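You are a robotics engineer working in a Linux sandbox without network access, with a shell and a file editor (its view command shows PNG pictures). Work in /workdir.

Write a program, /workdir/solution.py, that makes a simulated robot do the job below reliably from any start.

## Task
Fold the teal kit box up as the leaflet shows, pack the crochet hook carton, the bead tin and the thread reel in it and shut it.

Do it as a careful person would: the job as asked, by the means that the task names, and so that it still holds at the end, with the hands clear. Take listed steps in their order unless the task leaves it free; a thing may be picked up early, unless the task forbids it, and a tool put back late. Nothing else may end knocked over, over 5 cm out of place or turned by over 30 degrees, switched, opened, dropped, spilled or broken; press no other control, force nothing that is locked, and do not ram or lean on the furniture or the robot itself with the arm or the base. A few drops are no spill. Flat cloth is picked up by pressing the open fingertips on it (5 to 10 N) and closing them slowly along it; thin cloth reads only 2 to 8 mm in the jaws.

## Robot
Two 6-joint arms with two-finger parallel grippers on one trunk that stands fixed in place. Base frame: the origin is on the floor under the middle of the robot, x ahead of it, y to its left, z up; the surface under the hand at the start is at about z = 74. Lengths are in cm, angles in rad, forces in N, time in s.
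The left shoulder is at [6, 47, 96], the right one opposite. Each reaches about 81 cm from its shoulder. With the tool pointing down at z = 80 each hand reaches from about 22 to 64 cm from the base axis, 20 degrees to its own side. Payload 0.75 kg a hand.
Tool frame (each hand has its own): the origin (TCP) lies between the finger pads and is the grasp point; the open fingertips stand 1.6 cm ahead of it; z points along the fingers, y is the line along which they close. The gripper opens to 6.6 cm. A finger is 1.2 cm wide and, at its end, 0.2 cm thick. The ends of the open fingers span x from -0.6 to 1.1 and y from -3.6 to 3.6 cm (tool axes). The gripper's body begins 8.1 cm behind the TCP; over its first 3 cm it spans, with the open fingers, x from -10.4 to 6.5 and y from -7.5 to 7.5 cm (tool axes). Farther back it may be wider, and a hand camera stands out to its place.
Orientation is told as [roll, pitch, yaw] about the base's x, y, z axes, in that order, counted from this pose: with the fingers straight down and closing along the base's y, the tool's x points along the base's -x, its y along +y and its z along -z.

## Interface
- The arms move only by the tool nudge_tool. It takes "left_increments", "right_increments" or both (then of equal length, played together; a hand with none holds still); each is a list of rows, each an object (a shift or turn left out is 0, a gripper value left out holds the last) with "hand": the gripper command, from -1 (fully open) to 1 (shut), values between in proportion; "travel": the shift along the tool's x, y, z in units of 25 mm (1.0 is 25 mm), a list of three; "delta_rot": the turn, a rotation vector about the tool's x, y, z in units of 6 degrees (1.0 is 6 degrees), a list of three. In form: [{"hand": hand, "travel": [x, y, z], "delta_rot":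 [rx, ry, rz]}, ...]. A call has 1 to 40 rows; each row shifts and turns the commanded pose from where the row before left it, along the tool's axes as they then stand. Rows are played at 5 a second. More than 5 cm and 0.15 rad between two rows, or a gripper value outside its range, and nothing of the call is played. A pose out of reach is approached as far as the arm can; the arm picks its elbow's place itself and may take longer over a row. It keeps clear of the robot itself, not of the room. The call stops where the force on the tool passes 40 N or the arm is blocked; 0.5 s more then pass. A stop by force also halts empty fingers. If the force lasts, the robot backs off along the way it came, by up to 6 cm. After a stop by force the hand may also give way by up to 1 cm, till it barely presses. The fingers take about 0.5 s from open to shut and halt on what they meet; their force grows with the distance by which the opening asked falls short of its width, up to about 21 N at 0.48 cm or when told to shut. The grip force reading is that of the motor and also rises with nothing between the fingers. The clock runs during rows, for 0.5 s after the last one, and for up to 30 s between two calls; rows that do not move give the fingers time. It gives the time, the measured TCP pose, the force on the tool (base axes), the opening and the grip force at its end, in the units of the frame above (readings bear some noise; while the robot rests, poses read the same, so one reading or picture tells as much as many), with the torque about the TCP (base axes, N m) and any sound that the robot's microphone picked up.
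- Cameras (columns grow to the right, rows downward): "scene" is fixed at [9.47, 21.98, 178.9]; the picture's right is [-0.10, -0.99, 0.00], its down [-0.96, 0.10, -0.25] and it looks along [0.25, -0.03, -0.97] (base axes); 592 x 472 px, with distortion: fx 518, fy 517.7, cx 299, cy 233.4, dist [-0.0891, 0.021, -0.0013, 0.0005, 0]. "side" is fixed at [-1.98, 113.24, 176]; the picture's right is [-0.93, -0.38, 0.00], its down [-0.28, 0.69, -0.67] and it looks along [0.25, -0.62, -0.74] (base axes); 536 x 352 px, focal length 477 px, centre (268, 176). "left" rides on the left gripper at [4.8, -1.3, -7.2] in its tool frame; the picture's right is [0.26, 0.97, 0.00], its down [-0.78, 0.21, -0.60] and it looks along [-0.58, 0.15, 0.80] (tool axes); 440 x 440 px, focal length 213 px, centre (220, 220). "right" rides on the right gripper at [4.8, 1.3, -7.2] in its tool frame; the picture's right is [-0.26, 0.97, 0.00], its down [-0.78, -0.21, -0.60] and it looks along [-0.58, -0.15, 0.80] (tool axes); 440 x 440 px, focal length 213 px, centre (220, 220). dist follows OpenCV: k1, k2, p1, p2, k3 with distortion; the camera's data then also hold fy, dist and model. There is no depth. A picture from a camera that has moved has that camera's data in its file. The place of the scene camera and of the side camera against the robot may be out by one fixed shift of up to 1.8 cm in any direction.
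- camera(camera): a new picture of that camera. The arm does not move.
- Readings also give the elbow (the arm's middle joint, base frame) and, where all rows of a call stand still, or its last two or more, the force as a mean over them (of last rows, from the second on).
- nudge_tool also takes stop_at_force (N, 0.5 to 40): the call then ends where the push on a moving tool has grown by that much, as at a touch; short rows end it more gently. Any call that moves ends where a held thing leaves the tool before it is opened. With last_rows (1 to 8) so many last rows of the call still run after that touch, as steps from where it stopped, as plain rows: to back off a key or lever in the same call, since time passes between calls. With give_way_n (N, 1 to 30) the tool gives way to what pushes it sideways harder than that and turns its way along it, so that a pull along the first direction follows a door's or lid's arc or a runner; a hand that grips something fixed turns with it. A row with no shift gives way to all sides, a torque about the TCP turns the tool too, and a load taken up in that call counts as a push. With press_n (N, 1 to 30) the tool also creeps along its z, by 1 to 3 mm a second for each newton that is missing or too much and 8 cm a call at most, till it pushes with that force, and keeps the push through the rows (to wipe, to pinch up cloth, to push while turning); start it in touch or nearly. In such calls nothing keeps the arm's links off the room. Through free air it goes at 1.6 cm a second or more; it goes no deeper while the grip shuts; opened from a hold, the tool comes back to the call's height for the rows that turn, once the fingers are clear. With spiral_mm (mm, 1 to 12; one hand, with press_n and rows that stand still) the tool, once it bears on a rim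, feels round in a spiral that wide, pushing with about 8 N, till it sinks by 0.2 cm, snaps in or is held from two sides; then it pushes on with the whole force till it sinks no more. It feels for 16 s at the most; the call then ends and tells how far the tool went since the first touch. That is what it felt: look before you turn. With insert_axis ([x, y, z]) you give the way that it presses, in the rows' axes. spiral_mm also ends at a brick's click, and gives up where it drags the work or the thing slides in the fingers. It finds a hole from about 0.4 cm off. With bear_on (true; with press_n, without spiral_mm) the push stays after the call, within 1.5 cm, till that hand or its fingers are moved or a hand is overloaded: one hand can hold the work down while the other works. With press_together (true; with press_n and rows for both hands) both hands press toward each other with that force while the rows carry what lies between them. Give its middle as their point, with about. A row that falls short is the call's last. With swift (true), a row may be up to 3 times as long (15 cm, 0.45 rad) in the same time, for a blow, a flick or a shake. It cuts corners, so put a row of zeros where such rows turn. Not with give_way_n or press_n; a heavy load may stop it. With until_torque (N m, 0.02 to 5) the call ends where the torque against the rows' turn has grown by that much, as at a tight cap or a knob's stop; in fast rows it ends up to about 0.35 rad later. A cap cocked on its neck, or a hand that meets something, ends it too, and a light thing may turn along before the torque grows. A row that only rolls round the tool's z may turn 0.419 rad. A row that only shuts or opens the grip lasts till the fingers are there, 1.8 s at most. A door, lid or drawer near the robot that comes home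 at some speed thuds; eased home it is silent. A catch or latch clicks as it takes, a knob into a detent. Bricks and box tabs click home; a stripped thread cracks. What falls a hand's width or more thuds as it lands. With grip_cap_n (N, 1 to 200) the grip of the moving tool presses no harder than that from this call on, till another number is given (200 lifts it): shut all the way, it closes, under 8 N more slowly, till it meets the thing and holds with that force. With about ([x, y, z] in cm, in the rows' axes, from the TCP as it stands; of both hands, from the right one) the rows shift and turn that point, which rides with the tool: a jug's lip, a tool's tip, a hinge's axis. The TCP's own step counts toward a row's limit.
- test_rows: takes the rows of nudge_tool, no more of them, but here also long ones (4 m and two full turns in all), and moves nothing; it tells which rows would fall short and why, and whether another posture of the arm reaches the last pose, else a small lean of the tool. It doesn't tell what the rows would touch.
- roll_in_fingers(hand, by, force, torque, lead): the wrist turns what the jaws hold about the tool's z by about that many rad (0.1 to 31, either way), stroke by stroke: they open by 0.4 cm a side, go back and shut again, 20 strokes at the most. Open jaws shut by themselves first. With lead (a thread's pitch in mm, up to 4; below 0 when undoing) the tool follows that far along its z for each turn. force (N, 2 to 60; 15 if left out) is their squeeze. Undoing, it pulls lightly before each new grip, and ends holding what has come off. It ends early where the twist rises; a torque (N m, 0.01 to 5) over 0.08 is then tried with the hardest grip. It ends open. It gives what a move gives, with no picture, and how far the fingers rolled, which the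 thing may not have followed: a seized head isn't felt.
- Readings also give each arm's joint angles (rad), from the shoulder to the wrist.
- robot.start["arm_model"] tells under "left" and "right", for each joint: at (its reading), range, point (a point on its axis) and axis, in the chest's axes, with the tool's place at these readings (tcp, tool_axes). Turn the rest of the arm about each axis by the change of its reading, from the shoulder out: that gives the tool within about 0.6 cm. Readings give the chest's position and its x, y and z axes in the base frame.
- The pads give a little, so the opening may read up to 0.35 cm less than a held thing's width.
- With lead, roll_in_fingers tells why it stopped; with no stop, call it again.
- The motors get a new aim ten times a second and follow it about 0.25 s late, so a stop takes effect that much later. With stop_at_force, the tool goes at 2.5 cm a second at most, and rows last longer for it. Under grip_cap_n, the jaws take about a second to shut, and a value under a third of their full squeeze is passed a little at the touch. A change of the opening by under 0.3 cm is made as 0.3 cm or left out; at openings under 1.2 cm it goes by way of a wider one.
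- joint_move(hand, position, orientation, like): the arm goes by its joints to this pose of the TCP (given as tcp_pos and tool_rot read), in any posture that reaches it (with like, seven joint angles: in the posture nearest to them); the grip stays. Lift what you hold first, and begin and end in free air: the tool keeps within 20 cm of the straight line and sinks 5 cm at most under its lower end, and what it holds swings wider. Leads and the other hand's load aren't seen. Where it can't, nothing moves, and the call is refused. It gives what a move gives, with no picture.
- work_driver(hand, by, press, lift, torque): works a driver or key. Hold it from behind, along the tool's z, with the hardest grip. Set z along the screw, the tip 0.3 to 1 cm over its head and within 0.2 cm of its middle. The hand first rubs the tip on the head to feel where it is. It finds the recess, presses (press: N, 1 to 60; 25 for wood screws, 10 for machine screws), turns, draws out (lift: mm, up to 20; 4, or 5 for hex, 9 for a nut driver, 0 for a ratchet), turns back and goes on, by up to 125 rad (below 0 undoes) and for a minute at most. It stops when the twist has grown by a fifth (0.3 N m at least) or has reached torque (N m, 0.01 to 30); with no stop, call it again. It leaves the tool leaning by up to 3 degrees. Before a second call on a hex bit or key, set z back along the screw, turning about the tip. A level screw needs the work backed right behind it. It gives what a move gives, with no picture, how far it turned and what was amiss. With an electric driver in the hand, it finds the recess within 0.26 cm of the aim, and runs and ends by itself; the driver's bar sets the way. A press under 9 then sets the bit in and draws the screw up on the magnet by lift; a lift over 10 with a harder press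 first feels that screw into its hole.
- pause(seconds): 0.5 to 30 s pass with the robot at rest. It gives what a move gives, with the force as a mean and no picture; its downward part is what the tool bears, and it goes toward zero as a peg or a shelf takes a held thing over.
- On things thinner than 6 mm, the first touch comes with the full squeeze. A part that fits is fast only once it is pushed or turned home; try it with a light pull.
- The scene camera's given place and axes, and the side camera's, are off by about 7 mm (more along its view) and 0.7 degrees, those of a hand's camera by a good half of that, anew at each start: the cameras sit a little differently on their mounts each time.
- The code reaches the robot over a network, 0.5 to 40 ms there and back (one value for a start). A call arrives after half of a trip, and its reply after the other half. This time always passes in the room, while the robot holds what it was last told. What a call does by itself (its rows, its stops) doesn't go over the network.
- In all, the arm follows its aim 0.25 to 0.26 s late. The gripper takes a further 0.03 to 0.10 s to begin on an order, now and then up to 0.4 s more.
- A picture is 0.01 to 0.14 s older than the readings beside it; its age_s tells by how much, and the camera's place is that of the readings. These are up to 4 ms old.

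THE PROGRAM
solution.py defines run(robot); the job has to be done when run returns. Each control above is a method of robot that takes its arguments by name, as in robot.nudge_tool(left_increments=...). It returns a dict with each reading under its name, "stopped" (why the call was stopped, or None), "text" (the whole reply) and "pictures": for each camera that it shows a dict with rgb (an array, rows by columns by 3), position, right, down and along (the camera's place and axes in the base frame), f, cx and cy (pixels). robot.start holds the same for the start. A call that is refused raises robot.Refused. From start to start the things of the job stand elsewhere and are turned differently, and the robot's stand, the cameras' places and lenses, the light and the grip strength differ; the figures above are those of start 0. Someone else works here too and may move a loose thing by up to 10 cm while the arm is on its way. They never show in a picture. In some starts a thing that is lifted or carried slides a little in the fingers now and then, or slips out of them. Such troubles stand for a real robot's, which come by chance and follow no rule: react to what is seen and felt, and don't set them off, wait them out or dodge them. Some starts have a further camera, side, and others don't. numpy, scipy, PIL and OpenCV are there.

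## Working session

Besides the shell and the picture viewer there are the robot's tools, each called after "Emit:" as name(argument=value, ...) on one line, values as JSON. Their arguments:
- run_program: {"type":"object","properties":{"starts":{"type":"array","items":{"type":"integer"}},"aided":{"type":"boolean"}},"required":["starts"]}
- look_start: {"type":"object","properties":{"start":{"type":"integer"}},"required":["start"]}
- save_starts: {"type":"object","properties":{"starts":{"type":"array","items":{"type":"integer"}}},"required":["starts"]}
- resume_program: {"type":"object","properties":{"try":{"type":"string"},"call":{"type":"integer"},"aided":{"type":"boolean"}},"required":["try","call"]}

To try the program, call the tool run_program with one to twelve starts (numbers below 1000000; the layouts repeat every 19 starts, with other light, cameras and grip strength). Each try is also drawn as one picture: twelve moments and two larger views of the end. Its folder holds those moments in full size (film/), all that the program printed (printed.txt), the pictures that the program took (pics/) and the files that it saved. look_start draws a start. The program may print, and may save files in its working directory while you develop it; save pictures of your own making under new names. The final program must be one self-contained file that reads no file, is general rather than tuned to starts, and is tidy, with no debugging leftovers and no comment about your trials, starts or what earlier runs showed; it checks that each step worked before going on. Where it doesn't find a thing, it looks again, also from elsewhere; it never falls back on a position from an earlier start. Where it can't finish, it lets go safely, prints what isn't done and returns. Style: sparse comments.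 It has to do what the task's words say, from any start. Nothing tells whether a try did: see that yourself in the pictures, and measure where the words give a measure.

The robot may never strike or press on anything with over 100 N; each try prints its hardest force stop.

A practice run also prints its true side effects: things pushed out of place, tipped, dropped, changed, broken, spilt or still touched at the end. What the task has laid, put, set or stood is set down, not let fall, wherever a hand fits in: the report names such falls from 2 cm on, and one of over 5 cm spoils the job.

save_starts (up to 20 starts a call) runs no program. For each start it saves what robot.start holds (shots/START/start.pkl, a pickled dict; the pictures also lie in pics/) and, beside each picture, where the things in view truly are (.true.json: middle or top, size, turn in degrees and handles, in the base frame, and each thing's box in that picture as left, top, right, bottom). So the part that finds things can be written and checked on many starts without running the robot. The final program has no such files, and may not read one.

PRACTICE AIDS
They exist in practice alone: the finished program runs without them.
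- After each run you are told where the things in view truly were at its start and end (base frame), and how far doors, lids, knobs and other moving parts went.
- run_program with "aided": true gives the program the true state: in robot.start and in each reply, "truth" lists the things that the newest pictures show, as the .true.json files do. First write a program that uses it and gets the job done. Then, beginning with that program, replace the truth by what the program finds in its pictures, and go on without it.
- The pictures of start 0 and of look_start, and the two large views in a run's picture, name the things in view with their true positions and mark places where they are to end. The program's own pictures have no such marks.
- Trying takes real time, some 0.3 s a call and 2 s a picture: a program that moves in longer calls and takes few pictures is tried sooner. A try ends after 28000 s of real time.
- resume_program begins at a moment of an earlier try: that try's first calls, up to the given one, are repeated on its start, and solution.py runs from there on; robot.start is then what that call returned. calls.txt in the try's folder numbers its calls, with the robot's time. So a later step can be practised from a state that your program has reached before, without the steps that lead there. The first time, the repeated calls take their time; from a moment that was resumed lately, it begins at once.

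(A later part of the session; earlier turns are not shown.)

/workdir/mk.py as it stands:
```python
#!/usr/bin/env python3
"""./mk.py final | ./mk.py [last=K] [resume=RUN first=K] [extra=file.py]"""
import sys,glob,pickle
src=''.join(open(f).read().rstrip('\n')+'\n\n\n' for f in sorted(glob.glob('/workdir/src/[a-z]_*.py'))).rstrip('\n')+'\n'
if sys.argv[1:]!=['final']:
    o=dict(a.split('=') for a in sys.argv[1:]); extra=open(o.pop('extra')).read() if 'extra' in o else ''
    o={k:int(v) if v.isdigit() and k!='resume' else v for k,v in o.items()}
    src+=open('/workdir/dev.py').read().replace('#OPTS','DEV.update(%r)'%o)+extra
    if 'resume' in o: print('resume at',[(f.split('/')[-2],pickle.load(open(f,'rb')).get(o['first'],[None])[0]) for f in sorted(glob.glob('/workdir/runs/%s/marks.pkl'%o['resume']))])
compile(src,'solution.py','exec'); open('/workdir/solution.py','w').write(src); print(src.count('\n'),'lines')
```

Emit:
resume_program(try="098_start162", call=658, aided=true)

```text
start 162: the program ran to its end; ended at 1179 s after 51 calls; force stops 0; side effects: none; picture: runs/105_start162/film.png
truly, at the start (base frame, cm): teal kit box middle [47.3, 21.6, 74.1], turned 9.0 degrees; crochet hook carton middle [46.5, -18.3, 74.8], turned -16.0 degrees; teal kit box inside top [47.3, 21.7, 74.2], turned 9.0 degrees; bead tin middle [31.2, -8.3, 74.9], turned -99.0 degrees; thread reel middle [49.9, -4.6, 74.9], turned -127.0 degrees; teal kit box left front ear middle [37.9, 8.8, 74.1], turned to -0.0 degrees (shut 90.0, open 0.0); teal kit box left side middle [36.1, 19.8, 74.1], turned to -0.0 degrees (shut 90.0, open 0.0); teal kit box front wall middle [49.1, 10.6, 74.1], turned to -0.0 degrees (shut 90.0, open 0.0); teal kit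 box wall top middle [49.5, 7.7, 74.1], turned to -0.0 degrees (shut 90.0, open 0.0); teal kit box inner wall middle [50.0, 4.8, 74.1], turned to -0.0 degrees (shut 90.0, open 0.0); teal kit box left back ear middle [34.4, 30.8, 74.1], turned to 0.0 degrees (shut 90.0, open 0.0); teal kit box back wall middle [45.5, 32.6, 74.1], turned to -0.0 degrees (shut 90.0, open 0.0); teal kit box right front ear middle [60.2, 12.4, 74.1], turned to -0.0 degrees (shut 90.0, open 0.0); teal kit box right side middle [58.5, 23.4, 74.1], turned to -0.0 degrees (shut 90.0, open 0.0); teal kit box left lid wing middle [33.5, 42.0, 74.1], turned to 0.0 degrees (shut 90.0, open 0.0); teal kit box right back ear middle [56.7, 34.3, 74.1], turned to 0.0 degrees (shut 90.0, open 0.0)
truly, at the end (base frame, cm): teal kit box middle [40.6, -7.3, 74.1], turned -7.0 degrees; crochet hook carton middle [40.1, -7.9, 75.0], turned -12.0 degrees; teal kit box inside top [40.6, -7.1, 74.2], turned -7.0 degrees; bead tin middle [36.6, -12.2, 75.1], turned -153.0 degrees; thread reel middle [43.5, -13.4, 75.1], turned -108.0 degrees; teal kit box wall top middle [39.5, -15.5, 79.5], turned to 89.4 degrees (shut 90.0, open 0.0); small bead cup middle [44.0, -68.5, 75.3], turned -90.0 degrees; teal kit box lid flap middle [39.6, -14.8, 78.4], turned to 90.4 degrees (shut 90.0, open 0.0); teal kit box front wall middle [39.5, -15.7, 76.8], turned to 89.5 degrees (shut 90.0, open 0.0); cone seat middle [40.0, -78.0, 75.1], turned -90.0 degrees; lime thread cone middle [49.0, -77.0, 79.9], turned -90.0 degrees; teal kit box lid middle [40.6, -6.7, 80.1], turned to 88.1 degrees (shut 90.0, open 0.0); teal kit box left lid wing middle [32.4, -6.2, 78.0], turned to 90.9 degrees (shut 90.0, open 0.0); teal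 kit box left side middle [32.0, -6.2, 76.8], turned to 89.7 degrees (shut 90.0, open 0.0)
truly, parts that move: teal kit box left front ear turns from 90 (shut) to 0 (open) degrees: -0 at the start, -0 to -0 on the way, -0 at the end; teal kit box left side turns from 90 (shut) to 0 (open) degrees: -0 at the start, -0 to 89.7 on the way, 89.7 at the end; teal kit box front wall turns from 90 (shut) to 0 (open) degrees: -0 at the start, -0 to 90.6 on the way, 89.5 at the end; teal kit box wall top turns from 90 (shut) to 0 (open) degrees: -0 at the start, -0 to 96.1 on the way, 89.4 at the end; teal kit box inner wall turns from 90 (shut) to 0 (open) degrees: -0 at the start, -0 to 84.5 on the way, 84.4 at the end; teal kit box left back ear turns from 90 (shut) to 0 (open) degrees: 0 at the start, 0 to 91.3 on the way, 89.5 at the end; teal kit box back wall turns from 90 (shut) to 0 (open) degrees: -0 at the start, -0 to 90.5 on the way, 87.5 at the end; teal kit box right front ear turns from 90 (shut) to 0 (open) degrees: -0 at the start, -0 to -0 on the way, -0 at the end
Stopped, as the lid does not stay shut. Not done: shut the lid.
 51 fw=90 t=89 iw=84 bw=88 l=88 fl=90 ns=90 nw=91 nbe=90 fs=90 fw=92 fbe=90 box [40.6, -7.3, 74.1] -7.0 t0
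```

```bash
cd /workdir && grep "\. press_lid" runs/105_start162/trace.txt | cut -c1-70 | sed -n '1p;3p;5p' ; ./mk.py final && cp solution.py old/solution_106.py && rm -rf old/src_106 && cp -r src old/src_106 && diff old/solution_098.py solution.py
```

```text
  4   . press_lid  R11 (0.44 -3.93 6.75) g6.59/0 F[2, 1, 24] fw=90 t=9
 14   . press_lid  R11 (0.39 -4.06 6.74) g6.59/0 F[-3, -5, 25] fw=90 t
 24   . press_lid  R11 (0.36 -3.90 6.74) g6.59/0 F[1, 1, 23] fw=90 t=9
1917 lines
999c999
<         self.things, self.set_down, self.surveys = {}, set(), 0
---
>         self.things, self.set_down, self.surveys, self.closings = {}, set(), 0, 0
1077c1077
<         """Measures the box from over (u, v) till the folds are known; looks for it afresh if it has moved."""
---
>         """Measures the box from over (u, v) till the folds are known; looks afresh for it and the things if they have moved."""
1085c1085,1087
<             box.search(self.hands.picture('scene'), range(-40, 41, 4))
---
>             scene = self.hands.picture('scene')
>             box.search(scene, range(-40, 41, 4))
>             self.note_things(scene)
1692a1695,1696
>         # a crease that is still straight is not crossed, as the fingertip can catch in it
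>         lid, along = (12, 1.5) if box['lid'] < 18 else (0, -.7)
1695,1696c1699,1700
<                    behind(50, 14, 10), behind(58, 10, 4), *[behind(wall, 0, -.7) for wall in (66, 78, 88)], step=1.2)
<         hands.move('left', behind(88, bent, .3), behind(89, bent + 5, 2), behind(90, min(bent + 18, 58), 4.5),
---
>                    behind(50, 14, 10), behind(58, 10, 4), *[behind(wall, lid, along) for wall in (66, 78, 88)], step=1.2)
>         hands.move('left', behind(88, bent, max(along, .3)), behind(89, bent + 5, 2), behind(90, min(bent + 18, 58), 4.5),
1758,1762c1762,1769
<         point = self.box.point(0, -4.5, 5.15)
<         touch = tip_at(point, leaning('left', point, 25), OPEN)
<         self.hands.travel('left', shifted(touch, 3.5 * UP))
<         self.hands.move('left', touch, *[touch._replace(force=-6 * UP)] * 3, step=.5)
<         self.let_up('left', 5)
---
>         """Presses on the lid. Returns whether it went all the way down."""
>         hands, point = self.hands, self.box.point(0, -4.5, 5.15)
>         hand = 'left' if self.reach('left', point[:2]) < 66 else 'right'
>         touch = tip_at(point, leaning(hand, point, 25), OPEN)
>         hands.travel(hand, shifted(touch, 3.5 * UP))
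>         hands.move(hand, touch, *[touch._replace(force=-6 * UP)] * 3, step=.5)
>         home = hands.tip(hand)[2] < point[2] + .85
>         self.let_up(hand, 5)
1763a1771
>         return home
1773,1784d1780
<     def shut(self):
<         def ajar():
<             return 180 - self.box['back'] - self.box['lid']
< 
<         self.check_lid()
<         if ajar() > 14:
<             self.lower_lid()
<         if ajar() <= 14:
<             self.press_lid()
<         if ajar() > 7:
<             raise Setback('the lid does not stay shut')
< 
1841c1837
<     def pack(self):
---
>     def pack(self, within=4):
1847c1843
<             if np.linalg.norm(self.box.point(0, 0)[:2] - PACKING_PLACE) > 4 or abs(self.box['yaw']) > 12:
---
>             if np.linalg.norm(self.box.point(0, 0)[:2] - PACKING_PLACE) > within or abs(self.box['yaw']) > 3 * within:
1864a1861,1875
>     def shut(self):
>         def ajar():
>             return 180 - self.box['back'] - self.box['lid']
> 
>         self.check_lid()
>         if ajar() > 14:
>             # a closing that failed may have shifted the things into the flap's way
>             if self.closings and self.box['back'] < 80:
>                 self.pack(12)
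>                 self.check_lid()
>             self.closings += 1
>             self.lower_lid()
>         if ajar() > 14 or not self.press_lid() or ajar() > 7:
>             raise Setback('the lid does not stay shut')
> 
1869c1880
<              ('raise the back wall', Folder.crease_back), ('pack the things', pack), ('shut the lid', Folder.shut))
---
>              ('raise the back wall', Folder.crease_back), ('pack the things', pack), ('shut the lid', shut))
```

Emit:
run_program(starts=[174,175,176,177,178,179,180,181,182,183], aided=false)

```text
start 174: the program ran to its end; ended at 999 s after 596 calls; force stops 3, the hardest at 44 N; side effects: none; picture: runs/106_start174/film.png
truly, at the start (base frame, cm): teal kit box middle [38.4, 22.2, 74.1], turned 19.0 degrees; crochet hook carton middle [36.2, -20.3, 74.8], turned -15.0 degrees; teal kit box inside top [38.4, 22.3, 74.2], turned 19.0 degrees; bead tin middle [29.8, -10.9, 74.9], turned -96.0 degrees; thread reel middle [38.3, -8.7, 74.9], turned -57.0 degrees; teal kit box right side middle [49.1, 25.9, 74.1], turned to -0.0 degrees (shut 90.0, open 0.0); teal kit box back wall middle [34.7, 32.7, 74.1], turned to -0.0 degrees (shut 90.0, open 0.0); teal kit box front wall middle [42.1, 11.6, 74.1], turned to -0.0 degrees (shut 90.0, open 0.0); teal kit box left side middle [27.7, 18.4, 74.1], turned to -0.0 degrees (shut 90.0, open 0.0); teal kit box wall top middle [43.1, 8.9, 74.1], turned to -0.0 degrees (shut 90.0, open 0.0); teal kit box right back ear middle [45.3, 36.4, 74.1], turned to 0.0 degrees (shut 90.0, open 0.0); teal kit box right front ear middle [52.7, 15.4, 74.1], turned to -0.0 degrees (shut 90.0, open 0.0); teal kit box left back ear middle [24.1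, 28.9, 74.1], turned to 0.0 degrees (shut 90.0, open 0.0); teal kit box left front ear middle [31.5, 7.9, 74.1], turned to -0.0 degrees (shut 90.0, open 0.0); teal kit box inner wall middle [44.1, 6.1, 74.1], turned to -0.0 degrees (shut 90.0, open 0.0); teal kit box lid middle [31.1, 42.9, 74.1], turned to 0.0 degrees (shut 90.0, open 0.0)
truly, at the end (base frame, cm): teal kit box middle [39.3, -0.8, 74.1], turned 0.0 degrees; crochet hook carton middle [39.2, 2.7, 75.0], turned 0.0 degrees; teal kit box inside top [39.3, -0.7, 74.2], turned 0.0 degrees; bead tin middle [35.4, -3.0, 75.1], turned -120.0 degrees; thread reel middle [43.1, -3.1, 75.1], turned -39.0 degrees; small bead cup middle [44.0, -68.5, 75.3], turned -90.0 degrees; teal kit box wall top middle [39.2, -9.1, 79.5], turned to 95.0 degrees (shut 90.0, open 0.0); teal kit box left front ear middle [33.5, -9.0, 76.8], turned to 89.6 degrees (shut 90.0, open 0.0); cone seat middle [40.0, -78.0, 75.1], turned -90.0 degrees; lime thread cone middle [49.0, -77.0, 79.9], turned -90.0 degrees; teal kit box front wall middle [39.2, -9.3, 76.8], turned to 89.5 degrees (shut 90.0, open 0.0); teal kit box inner wall middle [39.2, -8.8, 76.8], turned to 84.2 degrees (shut 90.0, open 0.0); teal kit box left back ear middle [33.6, 7.4, 76.8], turned to 89.5 degrees (shut 90.0, open 0.0); teal kit box lid flap middle [39.2, -8.5, 76.9], turned to 86.6 degrees (shut 90.0, open 0.0); teal kit box back wall middle [39.3, 7.7, 76.8], turned to 87.8 degrees (shut 90.0, open 0.0); teal kit box right front ear middle [44.9, -9.1, 76.8], turned to 89.6 degrees (shut 90.0, open 0.0)
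truly, parts that move: teal kit box right side turns from 90 (shut) to 0 (open) degrees: -0 at the start, -0 to 158.4 on the way, 89.8 at the end; teal kit box back wall turns from 90 (shut) to 0 (open) degrees: -0 at the start, -15.4 to 90.5 on the way, 87.8 at the end; teal kit box front wall turns from 90 (shut) to 0 (open) degrees: -0 at the start, -0.2 to 90.6 on the way, 89.5 at the end; teal kit box left side turns from 90 (shut) to 0 (open) degrees: -0 at the start, -0 to 150.5 on the way, 89.8 at the end; teal kit box wall top turns from 90 (shut) to 0 (open) degrees: -0 at the start, -0.1 to 96.2 on the way, 95 at the end; teal kit box right back ear turns from 90 (shut) to 0 (open) degrees: 0 at the start, -60.5 to 90.9 on the way, 89.5 at the end; teal kit box right front ear turns from 90 (shut) to 0 (open) degrees: -0 at the start, -60.5 to 158.2 on the way, 89.6 at the end; teal kit box left back ear turns from 90 (shut) to 0 (open) degrees: 0 at the start, -34.2 to 90.5 on the way, 89.5 at the end

start 175: the program ran to its end; ended at 1091 s after 632 calls; force stops 2, the hardest at 40 N; side effects: none; picture: runs/106_start175/film.png
truly, at the start (base frame, cm): teal kit box middle [43.5, 23.8, 74.1], turned -20.0 degrees; crochet hook carton middle [39.6, -14.7, 74.8], turned 4.0 degrees; teal kit box inside top [43.6, 23.9, 74.2], turned -20.0 degrees; bead tin middle [33.0, -0.7, 74.9], turned -108.0 degrees; thread reel middle [46.8, -2.3, 74.9], turned -85.0 degrees; teal kit box inner wall middle [37.8, 7.8, 74.1], turned to -0.0 degrees (shut 90.0, open 0.0); teal kit box wall top middle [38.7, 10.6, 74.1], turned to -0.0 degrees (shut 90.0, open 0.0); teal kit box front wall middle [39.7, 13.3, 74.1], turned to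 -0.0 degrees (shut 90.0, open 0.0); teal kit box left side middle [32.9, 27.7, 74.1], turned to -0.0 degrees (shut 90.0, open 0.0); teal kit box left front ear middle [29.1, 17.2, 74.1], turned to -0.0 degrees (shut 90.0, open 0.0); teal kit box right front ear middle [50.3, 9.5, 74.1], turned to -0.0 degrees (shut 90.0, open 0.0); teal kit box left back ear middle [36.7, 38.1, 74.1], turned to 0.0 degrees (shut 90.0, open 0.0); teal kit box back wall middle [47.3, 34.3, 74.1], turned to -0.0 degrees (shut 90.0, open 0.0); teal kit box right side middle [54.2, 20.0, 74.1], turned to -0.0 degrees (shut 90.0, open 0.0); teal kit box right back ear middle [57.9, 30.4, 74.1], turned to 0.0 degrees (shut 90.0, open 0.0); teal kit box left lid wing middle [41.4, 48.4, 74.1], turned to 0.0 degrees (shut 90.0, open 0.0)
truly, at the end (base frame, cm): teal kit box middle [39.1, -0.8, 74.1], turned -1.0 degrees; crochet hook carton middle [39.3, 2.5, 75.0], turned 0.0 degrees; teal kit box inside top [39.1, -0.6, 74.2], turned -1.0 degrees; bead tin middle [35.5, -3.1, 75.1], turned -176.0 degrees; thread reel middle [43.3, -3.2, 75.1], turned -135.0 degrees; small bead cup middle [49.0, -63.5, 75.3], turned -90.0 degrees; teal kit box wall top middle [39.1, -9.0, 79.5], turned to 94.9 degrees (shut 90.0, open 0.0); cone seat middle [45.0, -73.0, 75.1], turned -90.0 degrees; teal kit box left front ear middle [33.4, -8.9, 76.8], turned to 89.6 degrees (shut 90.0, open 0.0); teal kit box front wall middle [39.1, -9.2, 76.8], turned to 89.5 degrees (shut 90.0, open 0.0); lime thread cone middle [54.0, -72.0, 79.9], turned -90.0 degrees; teal kit box inner wall middle [39.1, -8.7, 76.8], turned to 84.4 degrees (shut 90.0, open 0.0); teal kit box lid flap middle [39.1, -8.4, 76.8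], turned to 86.3 degrees (shut 90.0, open 0.0); teal kit box left back ear middle [33.5, 7.5, 76.8], turned to 89.5 degrees (shut 90.0, open 0.0); teal kit box right front ear middle [44.7, -9.1, 76.8], turned to 89.6 degrees (shut 90.0, open 0.0); teal kit box back wall middle [39.2, 7.8, 76.8], turned to 87.9 degrees (shut 90.0, open 0.0)
truly, parts that move: teal kit box inner wall turns from 90 (shut) to 0 (open) degrees: -0 at the start, -0.1 to 137.6 on the way, 84.4 at the end; teal kit box wall top turns from 90 (shut) to 0 (open) degrees: -0 at the start, -0.1 to 96.4 on the way, 94.9 at the end; teal kit box front wall turns from 90 (shut) to 0 (open) degrees: -0 at the start, -0.2 to 90.6 on the way, 89.5 at the end; teal kit box left side turns from 90 (shut) to 0 (open) degrees: -0 at the start, -0 to 160.3 on the way, 89.8 at the end; teal kit box left front ear turns from 90 (shut) to 0 (open) degrees: -0 at the start, -68.2 to 159.1 on the way, 89.6 at the end; teal kit box right front ear turns from 90 (shut) to 0 (open) degrees: -0 at the start, -43.4 to 161.7 on the way, 89.6 at the end; teal kit box left back ear turns from 90 (shut) to 0 (open) degrees: 0 at the start, -68.1 to 91.5 on the way, 89.5 at the end; teal kit box back wall turns from 90 (shut) to 0 (open) degrees: -0 at the start, -7.1 to 90.5 on the way, 87.9 at the end

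start 176: the program ran to its end; ended at 1064 s after 646 calls; force stops 5, the hardest at 40 N; side effects: none; picture: runs/106_start176/film.png
truly, at the start (base frame, cm): teal kit box middle [46.8, 6.6, 74.1], turned -1.0 degrees; crochet hook carton middle [41.3, -33.9, 74.8], turned -35.0 degrees; teal kit box inside top [46.8, 6.7, 74.2], turned -1.0 degrees; bead tin middle [33.6, -22.1, 74.9], turned -60.0 degrees; thread reel middle [55.9, -17.4, 74.9], turned -78.0 degrees; teal kit box left side middle [35.5, 6.8, 74.1], turned to -0.0 degrees (shut 90.0, open 0.0); teal kit box left front ear middle [35.3, -4.3, 74.1], turned to -0.0 degrees (shut 90.0, open 0.0); teal kit box inner wall middle [46.4, -10.4, 74.1], turned to -0.0 degrees (shut 90.0, open 0.0); teal kit box wall top middle [46.5, -7.5, 74.1], turned to -0.0 degrees (shut 90.0, open 0.0); teal kit box left back ear middle [35.7, 17.9, 74.1], turned to 0.0 degrees (shut 90.0, open 0.0); teal kit box front wall middle [46.6, -4.6, 74.1], turned to -0.0 degrees (shut 90.0, open 0.0); teal kit box back wall middle [47.0, 17.8, 74.1], turned to -0.0 degrees (shut 90.0, open 0.0); teal kit box right front ear middle [57.8, -4.8, 74.1], turned to -0.0 degrees (shut 90.0, open 0.0); teal kit box left lid wing middle [36.8, 29.1, 74.1], turned to 0.0 degrees (shut 90.0, open 0.0); teal kit box right side middle [58.1, 6.4, 74.1], turned to -0.0 degrees (shut 90.0, open 0.0)
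truly, at the end (base frame, cm): teal kit box middle [38.8, 0.2, 74.1], turned 0.0 degrees; crochet hook carton middle [38.5, 3.4, 75.0], turned 0.0 degrees; teal kit box inside top [38.8, 0.4, 74.2], turned 0.0 degrees; bead tin middle [35.1, -2.0, 75.1], turned -83.0 degrees; thread reel middle [42.6, -2.5, 75.1], turned -101.0 degrees; teal kit box wall top middle [38.8, -8.0, 79.5], turned to 94.8 degrees (shut 90.0, open 0.0); teal kit box left front ear middle [33.2, -8.0, 76.8], turned to 89.6 degrees (shut 90.0, open 0.0); teal kit box left back ear middle [33.0, 8.4, 76.8], turned to 89.5 degrees (shut 90.0, open 0.0); teal kit box front wall middle [38.8, -8.3, 76.8], turned to 89.5 degrees (shut 90.0, open 0.0); teal kit box back wall middle [38.8, 8.8, 76.8], turned to 87.8 degrees (shut 90.0, open 0.0); teal kit box inner wall middle [38.8, -7.7, 76.8], turned to 84.4 degrees (shut 90.0, open 0.0); teal kit box lid flap middle [38.8, -7.4, 76.9], turned to 86.5 degrees (shut 90.0, open 0.0); teal kit box right front ear middle [44.5, -8.0, 76.8], turned to 89.6 degrees (shut 90.0, open 0.0)
truly, parts that move: teal kit box left side turns from 90 (shut) to 0 (open) degrees: -0 at the start, -0 to 159.7 on the way, 89.8 at the end; teal kit box left front ear turns from 90 (shut) to 0 (open) degrees: -0 at the start, -66.4 to 160.4 on the way, 89.6 at the end; teal kit box inner wall turns from 90 (shut) to 0 (open) degrees: -0 at the start, -0.2 to 140.5 on the way, 84.4 at the end; teal kit box wall top turns from 90 (shut) to 0 (open) degrees: -0 at the start, -0.1 to 96.3 on the way, 94.8 at the end; teal kit box left back ear turns from 90 (shut) to 0 (open) degrees: 0 at the start, -66.3 to 92 on the way, 89.5 at the end; teal kit box front wall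 turns from 90 (shut) to 0 (open) degrees: -0 at the start, -0.2 to 90.6 on the way, 89.5 at the end; teal kit box back wall turns from 90 (shut) to 0 (open) degrees: -0 at the start, -10.4 to 90.5 on the way, 87.8 at the end; teal kit box right front ear turns from 90 (shut) to 0 (open) degrees: -0 at the start, -63.7 to 157.7 on the way, 89.6 at the end

start 177: the program ran to its end; ended at 1818 s after 1166 calls; force stops 1, the hardest at 40 N; side effects: none; picture: runs/106_start177/film.png
truly, at the start (base frame, cm): teal kit box middle [38.8, 19.3, 74.1], turned -35.0 degrees; crochet hook carton middle [39.6, -18.6, 74.8], turned -3.0 degrees; teal kit box inside top [38.8, 19.4, 74.2], turned -35.0 degrees; bead tin middle [29.3, -2.3, 74.9], turned -103.0 degrees; thread reel middle [38.6, -4.8, 74.9], turned -60.0 degrees; teal kit box back wall middle [45.2, 28.4, 74.1], turned to -0.0 degrees (shut 90.0, open 0.0); teal kit box right back ear middle [54.4, 21.9, 74.1], turned to 0.0 degrees (shut 90.0, open 0.0); teal kit box right side middle [48.1, 12.8, 74.1], turned to -0.0 degrees (shut 90.0, open 0.0); teal kit box left back ear middle [35.9, 34.8, 74.1], turned to 0.0 degrees (shut 90.0, open 0.0); teal kit box left side middle [29.5, 25.7, 74.1], turned to -0.0 degrees (shut 90.0, open 0.0); teal kit box lid middle [51.3, 37.3, 74.1], turned to 0.0 degrees (shut 90.0, open 0.0); teal kit box right lid wing middle [60.1, 31.7, 74.1], turned to 0.0 degrees (shut 90.0, open 0.0); teal kit box front wall middle [32.4, 10.1, 74.1], turned to -0.0 degrees (shut 90.0, open 0.0); teal kit box left lid wing middle [43.0, 43.5, 74.1], turned to 0.0 degrees (shut 90.0, open 0.0); teal kit box right front ear middle [41.7, 3.7, 74.1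], turned to -0.0 degrees (shut 90.0, open 0.0); teal kit box wall top middle [30.7, 7.7, 74.1], turned to -0.0 degrees (shut 90.0, open 0.0)
truly, at the end (base frame, cm): teal kit box middle [38.3, -0.9, 74.1], turned 0.0 degrees; crochet hook carton middle [37.7, 2.4, 75.0], turned 0.0 degrees; teal kit box inside top [38.3, -0.8, 74.2], turned 0.0 degrees; bead tin middle [34.3, -3.2, 75.1], turned -142.0 degrees; thread reel middle [41.8, -3.5, 75.1], turned -37.0 degrees; small bead cup middle [49.0, -68.5, 75.3], turned -90.0 degrees; teal kit box wall top middle [38.3, -9.2, 79.5], turned to 94.9 degrees (shut 90.0, open 0.0); teal kit box left front ear middle [32.6, -9.1, 76.8], turned to 89.6 degrees (shut 90.0, open 0.0); teal kit box front wall middle [38.3, -9.4, 76.8], turned to 89.5 degrees (shut 90.0, open 0.0); teal kit box inner wall middle [38.3, -8.9, 76.8], turned to 84.3 degrees (shut 90.0, open 0.0); teal kit box left back ear middle [32.5, 7.3, 76.8], turned to 89.5 degrees (shut 90.0, open 0.0); teal kit box lid flap middle [38.3, -8.5, 77.0], turned to 87.1 degrees (shut 90.0, open 0.0); cone seat middle [45.0, -78.0, 75.1], turned -90.0 degrees; teal kit box back wall middle [38.3, 7.7, 76.8], turned to 87.8 degrees (shut 90.0, open 0.0); teal kit box right front ear middle [43.9, -9.1, 76.8], turned to 89.6 degrees (shut 90.0, open 0.0); lime thread cone middle [54.0, -77.0, 79.9], turned -90.0 degrees
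truly, parts that move: teal kit box back wall turns from 90 (shut) to 0 (open) degrees: -0 at the start, -11.1 to 90.5 on the way, 87.8 at the end; teal kit box right back ear turns from 90 (shut) to 0 (open) degrees: 0 at the start, -37.1 to 90.1 on the way, 89.5 at the end; teal kit box right side turns from 90 (shut) to 0 (open) degrees: -0 at the start, -0 to 155.7 on the way, 89.8 at the end; teal kit box left back ear turns from 90 (shut) to 0 (open) degrees: 0 at the start, -15.6 to 90.1 on the way, 89.5 at the end; teal kit box left side turns from 90 (shut) to 0 (open) degrees: -0 at the start, -0 to 147.9 on the way, 89.8 at the end; teal kit box lid turns from 90 (shut) to 0 (open) degrees: 0 at the start, -0.2 to 94.3 on the way, 92.8 at the end; teal kit box right lid wing turns from 90 (shut) to 0 (open) degrees: 0 at the start, 0 to 160 on the way, 92.7 at the end; teal kit box front wall turns from 90 (shut) to 0 (open) degrees: -0 at the start, -0.3 to 90.6 on the way, 89.5 at the end

start 178: the program ran to its end; ended at 1006 s after 591 calls; force stops 2, the hardest at 40 N; side effects: none; picture: runs/106_start178/film.png
truly, at the start (base frame, cm): teal kit box middle [45.0, 18.6, 74.1], turned 3.0 degrees; crochet hook carton middle [50.2, -17.2, 74.8], turned 13.0 degrees; teal kit box inside top [45.0, 18.7, 74.2], turned 3.0 degrees; bead tin middle [37.2, -10.7, 74.9], turned -88.0 degrees; thread reel middle [50.9, -6.4, 74.9], turned -121.0 degrees; teal kit box inner wall middle [46.0, 1.6, 74.1], turned to -0.0 degrees (shut 90.0, open 0.0); teal kit box back wall middle [44.3, 29.7, 74.1], turned to -0.0 degrees (shut 90.0, open 0.0); teal kit box left back ear middle [33.0, 29.0, 74.1], turned to 0.0 degrees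 (shut 90.0, open 0.0); teal kit box wall top middle [45.8, 4.5, 74.1], turned to -0.0 degrees (shut 90.0, open 0.0); teal kit box left side middle [33.7, 17.9, 74.1], turned to -0.0 degrees (shut 90.0, open 0.0); teal kit box left front ear middle [34.4, 6.7, 74.1], turned to -0.0 degrees (shut 90.0, open 0.0); teal kit box lid middle [43.6, 40.5, 74.1], turned to 0.0 degrees (shut 90.0, open 0.0); teal kit box right back ear middle [55.5, 30.3, 74.1], turned to 0.0 degrees (shut 90.0, open 0.0); teal kit box front wall middle [45.6, 7.4, 74.1], turned to -0.0 degrees (shut 90.0, open 0.0); teal kit box left lid wing middle [33.2, 40.2, 74.1], turned to 0.0 degrees (shut 90.0, open 0.0); teal kit box right side middle [56.3, 19.2, 74.1], turned to -0.0 degrees (shut 90.0, open 0.0)
truly, at the end (base frame, cm): teal kit box middle [39.5, -0.7, 74.1], turned 0.0 degrees; crochet hook carton middle [39.4, 2.4, 75.0], turned 1.0 degrees; teal kit box inside top [39.5, -0.6, 74.2], turned 0.0 degrees; bead tin middle [35.7, -3.1, 75.1], turned -113.0 degrees; thread reel middle [43.5, -3.0, 75.1], turned -75.0 degrees; teal kit box wall top middle [39.5, -9.0, 79.5], turned to 95.2 degrees (shut 90.0, open 0.0); teal kit box left front ear middle [33.8, -9.0, 76.8], turned to 89.6 degrees (shut 90.0, open 0.0); teal kit box front wall middle [39.5, -9.2, 76.8], turned to 89.5 degrees (shut 90.0, open 0.0); teal kit box inner wall middle [39.5, -8.7, 76.8], turned to 84.0 degrees (shut 90.0, open 0.0); teal kit box left back ear middle [33.7, 7.5, 76.8], turned to 89.5 degrees (shut 90.0, open 0.0); teal kit box lid flap middle [39.5, -8.4, 76.6], turned to 85.6 degrees (shut 90.0, open 0.0); teal kit box back wall middle [39.4, 7.8, 76.8], turned to 87.9 degrees (shut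 90.0, open 0.0); teal kit box right front ear middle [45.2, -9.0, 76.8], turned to 89.6 degrees (shut 90.0, open 0.0)
truly, parts that move: teal kit box inner wall turns from 90 (shut) to 0 (open) degrees: -0 at the start, -0.1 to 137.2 on the way, 84 at the end; teal kit box back wall turns from 90 (shut) to 0 (open) degrees: -0 at the start, -5.8 to 90.5 on the way, 87.9 at the end; teal kit box left back ear turns from 90 (shut) to 0 (open) degrees: 0 at the start, -65.2 to 93.1 on the way, 89.5 at the end; teal kit box wall top turns from 90 (shut) to 0 (open) degrees: -0 at the start, -0.1 to 96.2 on the way, 95.2 at the end; teal kit box left side turns from 90 (shut) to 0 (open) degrees: -0 at the start, -0 to 159.4 on the way, 89.8 at the end; teal kit box left front ear turns from 90 (shut) to 0 (open) degrees: -0 at the start, -65.3 to 159.9 on the way, 89.6 at the end; teal kit box lid turns from 90 (shut) to 0 (open) degrees: 0 at the start, -0.2 to 94.4 on the way, 94.3 at the end; teal kit box right back ear turns from 90 (shut) to 0 (open) degrees: 0 at the start, -36.2 to 92.3 on the way, 89.5 at the end

start 179: the program ran to its end; ended at 953 s after 539 calls; force stops 5, the hardest at 41 N; side effects: none; picture: runs/106_start179/film.png
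truly, at the start (base frame, cm): teal kit box middle [44.6, 20.3, 74.1], turned 4.0 degrees; crochet hook carton middle [44.6, -14.8, 74.8], turned -8.0 degrees; teal kit box inside top [44.6, 20.4, 74.2], turned 4.0 degrees; bead tin middle [28.6, -8.7, 74.9], turned -98.0 degrees; thread reel middle [32.6, -1.0, 74.9], turned -67.0 degrees; teal kit box left side middle [33.3, 19.5, 74.1], turned to -0.0 degrees (shut 90.0, open 0.0); teal kit box left front ear middle [34.2, 8.3, 74.1], turned to -0.0 degrees (shut 90.0, open 0.0); teal kit box front wall middle [45.5, 9.2, 74.1], turned to -0.0 degrees (shut 90.0, open 0.0); teal kit box left back ear middle [32.5, 30.5, 74.1], turned to 0.0 degrees (shut 90.0, open 0.0); teal kit box wall top middle [45.7, 6.3, 74.1], turned to -0.0 degrees (shut 90.0, open 0.0); teal kit box back wall middle [43.7, 31.5, 74.1], turned to -0.0 degrees (shut 90.0, open 0.0); teal kit box inner wall middle [45.9, 3.4, 74.1], turned to -0.0 degrees (shut 90.0, open 0.0); teal kit box right side middle [55.9, 21.2, 74.1], turned to -0.0 degrees (shut 90.0, open 0.0); teal kit box right front ear middle [56.7, 10.1, 74.1], turned to -0.0 degrees (shut 90.0, open 0.0); teal kit box right back ear middle [55.0, 32.3, 74.1], turned to 0.0 degrees (shut 90.0, open 0.0); teal kit box left lid wing middle [32.5, 41.8, 74.1], turned to 0.0 degrees (shut 90.0, open 0.0)
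truly, at the end (base frame, cm): teal kit box middle [39.0, -0.9, 74.1], turned -1.0 degrees; crochet hook carton middle [39.1, 2.4, 75.0], turned 0.0 degrees; teal kit box inside top [39.0, -0.8, 74.2], turned -1.0 degrees; bead tin middle [35.4, -3.1, 75.1], turned -140.0 degrees; thread reel middle [42.8, -3.2, 75.1], turned -68.0 degrees; teal kit box wall top middle [38.9, -9.2, 79.5], turned to 95.0 degrees (shut 90.0, open 0.0); teal kit box left front ear middle [33.2, -9.1, 76.8], turned to 89.6 degrees (shut 90.0, open 0.0); cone seat middle [40.0, -78.0, 75.1], turned -90.0 degrees; teal kit box front wall middle [38.9, -9.4, 76.8], turned to 89.5 degrees (shut 90.0, open 0.0); teal kit box left back ear middle [33.4, 7.4, 76.8], turned to 89.5 degrees (shut 90.0, open 0.0); teal kit box inner wall middle [38.9, -8.9, 76.8], turned to 84.2 degrees (shut 90.0, open 0.0); teal kit box lid flap middle [38.9, -8.6, 76.9], turned to 86.8 degrees (shut 90.0, open 0.0); teal kit box back wall middle [39.1, 7.6, 76.8], turned to 87.8 degrees (shut 90.0, open 0.0); teal kit box right front ear middle [44.6, -9.3, 76.8], turned to 89.6 degrees (shut 90.0, open 0.0)
truly, parts that move: teal kit box left side turns from 90 (shut) to 0 (open) degrees: -0 at the start, -0 to 154.9 on the way, 89.8 at the end; teal kit box left front ear turns from 90 (shut) to 0 (open) degrees: -0 at the start, -49.6 to 158.1 on the way, 89.6 at the end; teal kit box front wall turns from 90 (shut) to 0 (open) degrees: -0 at the start, -0.2 to 90.6 on the way, 89.5 at the end; teal kit box left back ear turns from 90 (shut) to 0 (open) degrees: 0 at the start, -49.6 to 92.7 on the way, 89.5 at the end; teal kit box wall top turns from 90 (shut) to 0 (open) degrees: -0 at the start, -0.3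 to 96.2 on the way, 95 at the end; teal kit box back wall turns from 90 (shut) to 0 (open) degrees: -0 at the start, -16.1 to 90.5 on the way, 87.8 at the end; teal kit box inner wall turns from 90 (shut) to 0 (open) degrees: -0 at the start, -0.1 to 135.8 on the way, 84.2 at the end; teal kit box right side turns from 90 (shut) to 0 (open) degrees: -0 at the start, -0 to 152.2 on the way, 89.8 at the end

start 180: the program ran to its end; ended at 986 s after 553 calls; force stops 1, the hardest at 40 N; side effects: none; picture: runs/106_start180/film.png
truly, at the start (base frame, cm): teal kit box middle [43.2, 23.7, 74.1], turned 25.0 degrees; crochet hook carton middle [39.1, -11.5, 74.8], turned -7.0 degrees; teal kit box inside top [43.1, 23.9, 74.2], turned 25.0 degrees; bead tin middle [39.0, -1.9, 74.9], turned -103.0 degrees; thread reel middle [53.9, -0.1, 74.9], turned -122.0 degrees; teal kit box back wall middle [38.5, 33.9, 74.1], turned to -0.0 degrees (shut 90.0, open 0.0); teal kit box left front ear middle [37.6, 8.9, 74.1], turned to -0.0 degrees (shut 90.0, open 0.0); teal kit box right back ear middle [48.7, 38.5, 74.1], turned to 0.0 degrees (shut 90.0, open 0.0); teal kit box left back ear middle [28.3, 29.1, 74.1], turned to 0.0 degrees (shut 90.0, open 0.0); teal kit box lid middle [33.9, 43.7, 74.1], turned to 0.0 degrees (shut 90.0, open 0.0); teal kit box right side middle [53.4, 28.5, 74.1], turned to -0.0 degrees (shut 90.0, open 0.0); teal kit box left side middle [32.9, 19.0, 74.1], turned to -0.0 degrees (shut 90.0, open 0.0); teal kit box inner wall middle [50.3, 8.3, 74.1], turned to -0.0 degrees (shut 90.0, open 0.0); teal kit box wall top middle [49.1, 10.9, 74.1], turned to -0.0 degrees (shut 90.0, open 0.0); teal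 kit box right lid wing middle [43.2, 48.4, 74.1], turned to 0.0 degrees (shut 90.0, open 0.0); teal kit box left lid wing middle [24.4, 39.7, 74.1], turned to 0.0 degrees (shut 90.0, open 0.0)
truly, at the end (base frame, cm): teal kit box middle [39.8, -0.7, 74.1], turned 1.0 degrees; crochet hook carton middle [39.7, 2.7, 75.0], turned 2.0 degrees; teal kit box inside top [39.8, -0.5, 74.2], turned 1.0 degrees; bead tin middle [36.0, -3.1, 75.1], turned -147.0 degrees; thread reel middle [43.5, -2.7, 75.1], turned -121.0 degrees; small bead cup middle [49.0, -63.5, 75.3], turned -90.0 degrees; cone seat middle [45.0, -73.0, 75.1], turned -90.0 degrees; lime thread cone middle [54.0, -72.0, 79.9], turned -90.0 degrees; teal kit box wall top middle [40.0, -8.9, 79.5], turned to 95.2 degrees (shut 90.0, open 0.0); teal kit box left front ear middle [34.3, -9.0, 76.8], turned to 89.6 degrees (shut 90.0, open 0.0); teal kit box front wall middle [40.0, -9.1, 76.8], turned to 89.5 degrees (shut 90.0, open 0.0); teal kit box left back ear middle [33.9, 7.5, 76.8], turned to 89.5 degrees (shut 90.0, open 0.0); teal kit box inner wall middle [40.0, -8.6, 76.8], turned to 84.0 degrees (shut 90.0, open 0.0); teal kit box lid flap middle [40.0, -8.3, 76.7], turned to 86.1 degrees (shut 90.0, open 0.0); teal kit box back wall middle [39.6, 7.9, 76.8], turned to 87.9 degrees (shut 90.0, open 0.0); teal kit box right front ear middle [45.7, -8.8, 76.8], turned to 89.6 degrees (shut 90.0, open 0.0)
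truly, parts that move: teal kit box back wall turns from 90 (shut) to 0 (open) degrees: -0 at the start, -13.9 to 90.5 on the way, 87.9 at the end; teal kit box left front ear turns from 90 (shut) to 0 (open) degrees: -0 at the start, -32.1 to 161.2 on the way, 89.6 at the end; teal kit box right back ear turns from 90 (shut) to 0 (open) degrees: 0 at the start, -31.8 to 90.8 on the way, 89.5 at the end; teal kit box left back ear turns from 90 (shut) to 0 (open) degrees: 0 at the start, -32 to 90.9 on the way, 89.5 at the end; teal kit box lid turns from 90 (shut) to 0 (open) degrees: 0 at the start, -0.2 to 94.3 on the way, 93.8 at the end; teal kit box right side turns from 90 (shut) to 0 (open) degrees: -0 at the start, -0 to 151 on the way, 89.8 at the end; teal kit box left side turns from 90 (shut) to 0 (open) degrees: -0 at the start, -0 to 150.2 on the way, 89.8 at the end; teal kit box inner wall turns from 90 (shut) to 0 (open) degrees: -0 at the start, -0.1 to 127.5 on the way, 84 at the end

start 181: the program ran to its end; ended at 1030 s after 615 calls; force stops 1, the hardest at 43 N; side effects: none; picture: runs/106_start181/film.png
truly, at the start (base frame, cm): teal kit box middle [47.3, 21.6, 74.1], turned 9.0 degrees; crochet hook carton middle [46.5, -18.3, 74.8], turned -16.0 degrees; teal kit box inside top [47.3, 21.7, 74.2], turned 9.0 degrees; bead tin middle [31.2, -8.3, 74.9], turned -99.0 degrees; thread reel middle [49.9, -4.6, 74.9], turned -127.0 degrees; teal kit box left side middle [36.1, 19.8, 74.1], turned to -0.0 degrees (shut 90.0, open 0.0); teal kit box left back ear middle [34.4, 30.8, 74.1], turned to 0.0 degrees (shut 90.0, open 0.0); teal kit box back wall middle [45.5, 32.6, 74.1], turned to -0.0 degrees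 (shut 90.0, open 0.0); teal kit box left front ear middle [37.9, 8.8, 74.1], turned to -0.0 degrees (shut 90.0, open 0.0); teal kit box front wall middle [49.1, 10.6, 74.1], turned to -0.0 degrees (shut 90.0, open 0.0); teal kit box wall top middle [49.5, 7.7, 74.1], turned to -0.0 degrees (shut 90.0, open 0.0); teal kit box right side middle [58.5, 23.4, 74.1], turned to -0.0 degrees (shut 90.0, open 0.0); teal kit box left lid wing middle [33.5, 42.0, 74.1], turned to 0.0 degrees (shut 90.0, open 0.0); teal kit box inner wall middle [50.0, 4.8, 74.1], turned to -0.0 degrees (shut 90.0, open 0.0); teal kit box right back ear middle [56.7, 34.3, 74.1], turned to 0.0 degrees (shut 90.0, open 0.0); teal kit box lid middle [43.8, 43.3, 74.1], turned to 0.0 degrees (shut 90.0, open 0.0)
truly, at the end (base frame, cm): teal kit box middle [38.9, -0.3, 74.1], turned 0.0 degrees; crochet hook carton middle [38.9, 2.5, 75.0], turned 0.0 degrees; teal kit box inside top [38.9, -0.1, 74.2], turned 0.0 degrees; bead tin middle [35.3, -2.7, 75.1], turned -144.0 degrees; thread reel middle [43.2, -3.0, 75.1], turned -172.0 degrees; teal kit box wall top middle [38.9, -8.5, 79.5], turned to 94.9 degrees (shut 90.0, open 0.0); cone seat middle [40.0, -78.0, 75.1], turned -90.0 degrees; teal kit box left front ear middle [33.2, -8.5, 76.8], turned to 89.6 degrees (shut 90.0, open 0.0); teal kit box left back ear middle [33.1, 8.0, 76.8], turned to 89.5 degrees (shut 90.0, open 0.0); teal kit box front wall middle [38.9, -8.7, 76.8], turned to 89.5 degrees (shut 90.0, open 0.0); teal kit box back wall middle [38.8, 8.3, 76.8], turned to 87.8 degrees (shut 90.0, open 0.0); teal kit box inner wall middle [38.9, -8.2, 76.8], turned to 84.3 degrees (shut 90.0, open 0.0); teal kit box lid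 flap middle [38.9, -7.9, 76.8], turned to 86.4 degrees (shut 90.0, open 0.0); teal kit box right front ear middle [44.6, -8.5, 76.8], turned to 89.6 degrees (shut 90.0, open 0.0)
truly, parts that move: teal kit box left side turns from 90 (shut) to 0 (open) degrees: -0 at the start, -0 to 158.1 on the way, 89.8 at the end; teal kit box left back ear turns from 90 (shut) to 0 (open) degrees: 0 at the start, -60.8 to 90.7 on the way, 89.5 at the end; teal kit box back wall turns from 90 (shut) to 0 (open) degrees: -0 at the start, -13.7 to 90.5 on the way, 87.8 at the end; teal kit box left front ear turns from 90 (shut) to 0 (open) degrees: -0 at the start, -60.8 to 159.1 on the way, 89.6 at the end; teal kit box front wall turns from 90 (shut) to 0 (open) degrees: -0 at the start, -0.2 to 90.6 on the way, 89.5 at the end; teal kit box wall top turns from 90 (shut) to 0 (open) degrees: -0 at the start, -0.1 to 96.3 on the way, 94.9 at the end; teal kit box right side turns from 90 (shut) to 0 (open) degrees: -0 at the start, -0 to 151.6 on the way, 89.7 at the end; teal kit box left lid wing turns from 90 (shut) to 0 (open) degrees: 0 at the start, 0 to 160 on the way, 92.6 at the end

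start 182: the program ran to its end; ended at 1062 s after 630 calls; force stops 2, the hardest at 40 N; side effects: none; picture: runs/106_start182/film.png
truly, at the start (base frame, cm): teal kit box middle [47.6, 15.3, 74.1], turned 19.0 degrees; crochet hook carton middle [45.4, -16.0, 74.8], turned -11.0 degrees; teal kit box inside top [47.5, 15.4, 74.2], turned 19.0 degrees; bead tin middle [24.9, -7.3, 74.9], turned -88.0 degrees; thread reel middle [39.7, -7.4, 74.9], turned -57.0 degrees; teal kit box left back ear middle [33.3, 22.1, 74.1], turned to 0.0 degrees (shut 90.0, open 0.0); teal kit box left side middle [36.9, 11.6, 74.1], turned to -0.0 degrees (shut 90.0, open 0.0); teal kit box back wall middle [43.9, 25.9, 74.1], turned to -0.0 degrees (shut 90.0, open 0.0); teal kit box left lid wing middle [30.4, 33.0, 74.1], turned to 0.0 degrees (shut 90.0, open 0.0); teal kit box lid middle [40.4, 36.1, 74.1], turned to 0.0 degrees (shut 90.0, open 0.0); teal kit box left front ear middle [40.6, 1.1, 74.1], turned to -0.0 degrees (shut 90.0, open 0.0); teal kit box right back ear middle [54.6, 29.5, 74.1], turned to 0.0 degrees (shut 90.0, open 0.0); teal kit box front wall middle [51.2, 4.8, 74.1], turned to -0.0 degrees (shut 90.0, open 0.0); teal kit box right side middle [58.3, 19.0, 74.1], turned to -0.0 degrees (shut 90.0, open 0.0); teal kit box inner wall middle [53.2, -0.7, 74.1], turned to -0.0 degrees (shut 90.0, open 0.0); teal kit box right lid wing middle [50.0, 39.8, 74.1], turned to 0.0 degrees (shut 90.0, open 0.0)
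truly, at the end (base frame, cm): teal kit box middle [38.6, -1.1, 74.1], turned -1.0 degrees; crochet hook carton middle [38.6, 2.1, 75.0], turned -1.0 degrees; teal kit box inside top [38.6, -0.9, 74.2], turned -1.0 degrees; bead tin middle [35.0, -3.3, 75.1], turned -67.0 degrees; thread reel middle [42.2, -3.4, 75.1], turned -34.0 degrees; small bead cup middle [44.0, -68.5, 75.3], turned -90.0 degrees; teal kit box wall top middle [38.4, -9.3, 79.5], turned to 95.2 degrees (shut 90.0, open 0.0); cone seat middle [40.0, -78.0, 75.1], turned -90.0 degrees; teal kit box left front ear middle [32.7, -9.2, 76.8], turned to 89.6 degrees (shut 90.0, open 0.0); teal kit box front wall middle [38.4, -9.5, 76.8], turned to 89.5 degrees (shut 90.0, open 0.0); teal kit box inner wall middle [38.4, -9.0, 76.8], turned to 84.1 degrees (shut 90.0, open 0.0); teal kit box left back ear middle [33.0, 7.3, 76.8], turned to 89.5 degrees (shut 90.0, open 0.0); teal kit box lid flap middle [38.4, -8.7, 77.0], turned to 86.9 degrees (shut 90.0, open 0.0); teal kit box back wall middle [38.8, 7.5, 76.8], turned to 87.8 degrees (shut 90.0, open 0.0); teal kit box right front ear middle [44.1, -9.4, 76.8], turned to 89.6 degrees (shut 90.0, open 0.0)
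truly, parts that move: teal kit box left back ear turns from 90 (shut) to 0 (open) degrees: 0 at the start, -33.3 to 90.1 on the way, 89.5 at the end; teal kit box left side turns from 90 (shut) to 0 (open) degrees: -0 at the start, -0 to 150.6 on the way, 89.8 at the end; teal kit box back wall turns from 90 (shut) to 0 (open) degrees: -0 at the start, -11 to 90.5 on the way, 87.8 at the end; teal kit box left lid wing turns from 90 (shut) to 0 (open) degrees: 0 at the start, 0 to 155 on the way, 91.8 at the end; teal kit box lid turns from 90 (shut) to 0 (open) degrees: 0 at the start, -0.2 to 94.3 on the way, 93 at the end; teal kit box left front ear turns from 90 (shut) to 0 (open) degrees: -0 at the start, -33.4 to 159.7 on the way, 89.6 at the end; teal kit box right back ear turns from 90 (shut) to 0 (open) degrees: 0 at the start, -29.4 to 90.1 on the way, 89.5 at the end; teal kit box front wall turns from 90 (shut) to 0 (open) degrees: -0 at the start, -0.2 to 90.6 on the way, 89.5 at the end

start 183: the program ran to its end; ended at 1005 s after 596 calls; force stops 8, the hardest at 46 N; side effects: none; picture: runs/106_start183/film.png
truly, at the start (base frame, cm): teal kit box middle [40.7, 21.7, 74.1], turned -30.0 degrees; crochet hook carton middle [37.8, -15.2, 74.8], turned 5.0 degrees; teal kit box inside top [40.8, 21.9, 74.2], turned -30.0 degrees; bead tin middle [33.2, -7.0, 74.9], turned -76.0 degrees; thread reel middle [40.3, -6.9, 74.9], turned -70.0 degrees; teal kit box left side middle [30.9, 27.3, 74.1], turned to -0.0 degrees (shut 90.0, open 0.0); teal kit box front wall middle [35.2, 12.0, 74.1], turned to -0.0 degrees (shut 90.0, open 0.0); teal kit box left front ear middle [25.4, 17.6, 74.1], turned to -0.0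 degrees (shut 90.0, open 0.0); teal kit box right front ear middle [45.1, 6.5, 74.1], turned to -0.0 degrees (shut 90.0, open 0.0); teal kit box wall top middle [33.8, 9.5, 74.1], turned to -0.0 degrees (shut 90.0, open 0.0); teal kit box inner wall middle [32.4, 6.9, 74.1], turned to -0.0 degrees (shut 90.0, open 0.0); teal kit box back wall middle [46.2, 31.5, 74.1], turned to -0.0 degrees (shut 90.0, open 0.0); teal kit box right side middle [50.6, 16.2, 74.1], turned to -0.0 degrees (shut 90.0, open 0.0); teal kit box left back ear middle [36.4, 37.0, 74.1], turned to 0.0 degrees (shut 90.0, open 0.0); teal kit box right back ear middle [56.0, 25.9, 74.1], turned to 0.0 degrees (shut 90.0, open 0.0); teal kit box lid middle [51.6, 40.9, 74.1], turned to 0.0 degrees (shut 90.0, open 0.0)
truly, at the end (base frame, cm): teal kit box middle [38.7, -0.3, 74.1], turned 0.0 degrees; crochet hook carton middle [38.5, 2.9, 75.0], turned 0.0 degrees; teal kit box inside top [38.7, -0.2, 74.2], turned 0.0 degrees; bead tin middle [35.0, -2.6, 75.1], turned -76.0 degrees; thread reel middle [42.5, -2.8, 75.1], turned -52.0 degrees; small bead cup middle [49.0, -68.5, 75.3], turned -90.0 degrees; teal kit box wall top middle [38.7, -8.5, 79.5], turned to 94.9 degrees (shut 90.0, open 0.0); teal kit box left front ear middle [33.0, -8.5, 76.8], turned to 89.6 degrees (shut 90.0, open 0.0); teal kit box front wall middle [38.7, -8.8, 76.8], turned to 89.5 degrees (shut 90.0, open 0.0); teal kit box left back ear middle [33.1, 8.0, 76.8], turned to 89.5 degrees (shut 90.0, open 0.0); teal kit box inner wall middle [38.7, -8.3, 76.8], turned to 84.3 degrees (shut 90.0, open 0.0); teal kit box lid flap middle [38.7, -7.9, 76.6], turned to 85.6 degrees (shut 90.0, open 0.0); teal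 kit box back wall middle [38.8, 8.3, 76.8], turned to 87.9 degrees (shut 90.0, open 0.0); cone seat middle [45.0, -78.0, 75.1], turned -90.0 degrees; teal kit box right front ear middle [44.4, -8.6, 76.8], turned to 89.6 degrees (shut 90.0, open 0.0)
truly, parts that move: teal kit box left side turns from 90 (shut) to 0 (open) degrees: -0 at the start, -0 to 156.3 on the way, 89.8 at the end; teal kit box front wall turns from 90 (shut) to 0 (open) degrees: -0 at the start, -0.2 to 90.6 on the way, 89.5 at the end; teal kit box left front ear turns from 90 (shut) to 0 (open) degrees: -0 at the start, -56.3 to 159.8 on the way, 89.6 at the end; teal kit box right front ear turns from 90 (shut) to 0 (open) degrees: -0 at the start, -45.2 to 159.3 on the way, 89.6 at the end; teal kit box wall top turns from 90 (shut) to 0 (open) degrees: -0 at the start, -0.1 to 96.3 on the way, 94.9 at the end; teal kit box inner wall turns from 90 (shut) to 0 (open) degrees: -0 at the start, -0.1 to 140.6 on the way, 84.3 at the end; teal kit box back wall turns from 90 (shut) to 0 (open) degrees: -0 at the start, -9.6 to 90.5 on the way, 87.9 at the end; teal kit box right side turns from 90 (shut) to 0 (open) degrees: -0 at the start, -0 to 154.3 on the way, 89.7 at the end
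```

```bash
cd /workdir && cmp solution.py old/solution_106.py && echo same; wc -c runs/106_start*/printed.txt | tail -11; python3 - <<'E'
import glob,cv2,numpy as np
ims=[]
for d in sorted(glob.glob('runs/106_start*')):
    f=sorted(glob.glob(d+'/pics/*_scene.png'),key=lambda f:int(f.split('/')[-1].split('_')[0]))[-1]
    im=cv2.resize(cv2.imread(f),None,fx=.55,fy=.55); im=cv2.resize(im,(326,260))
    cv2.putText(im,d[-3:],(4,18),0,.6,(0,255,255),2); ims.append(im)
cv2.imwrite('/tmp/ends.png',np.vstack([np.hstack(ims[i:i+5]) for i in (0,5)]))
E
```

```text
same
0 runs/106_start174/printed.txt
0 runs/106_start175/printed.txt
0 runs/106_start176/printed.txt
0 runs/106_start177/printed.txt
0 runs/106_start178/printed.txt
0 runs/106_start179/printed.txt
0 runs/106_start180/printed.txt
0 runs/106_start181/printed.txt
0 runs/106_start182/printed.txt
0 runs/106_start183/printed.txt
0 total
```

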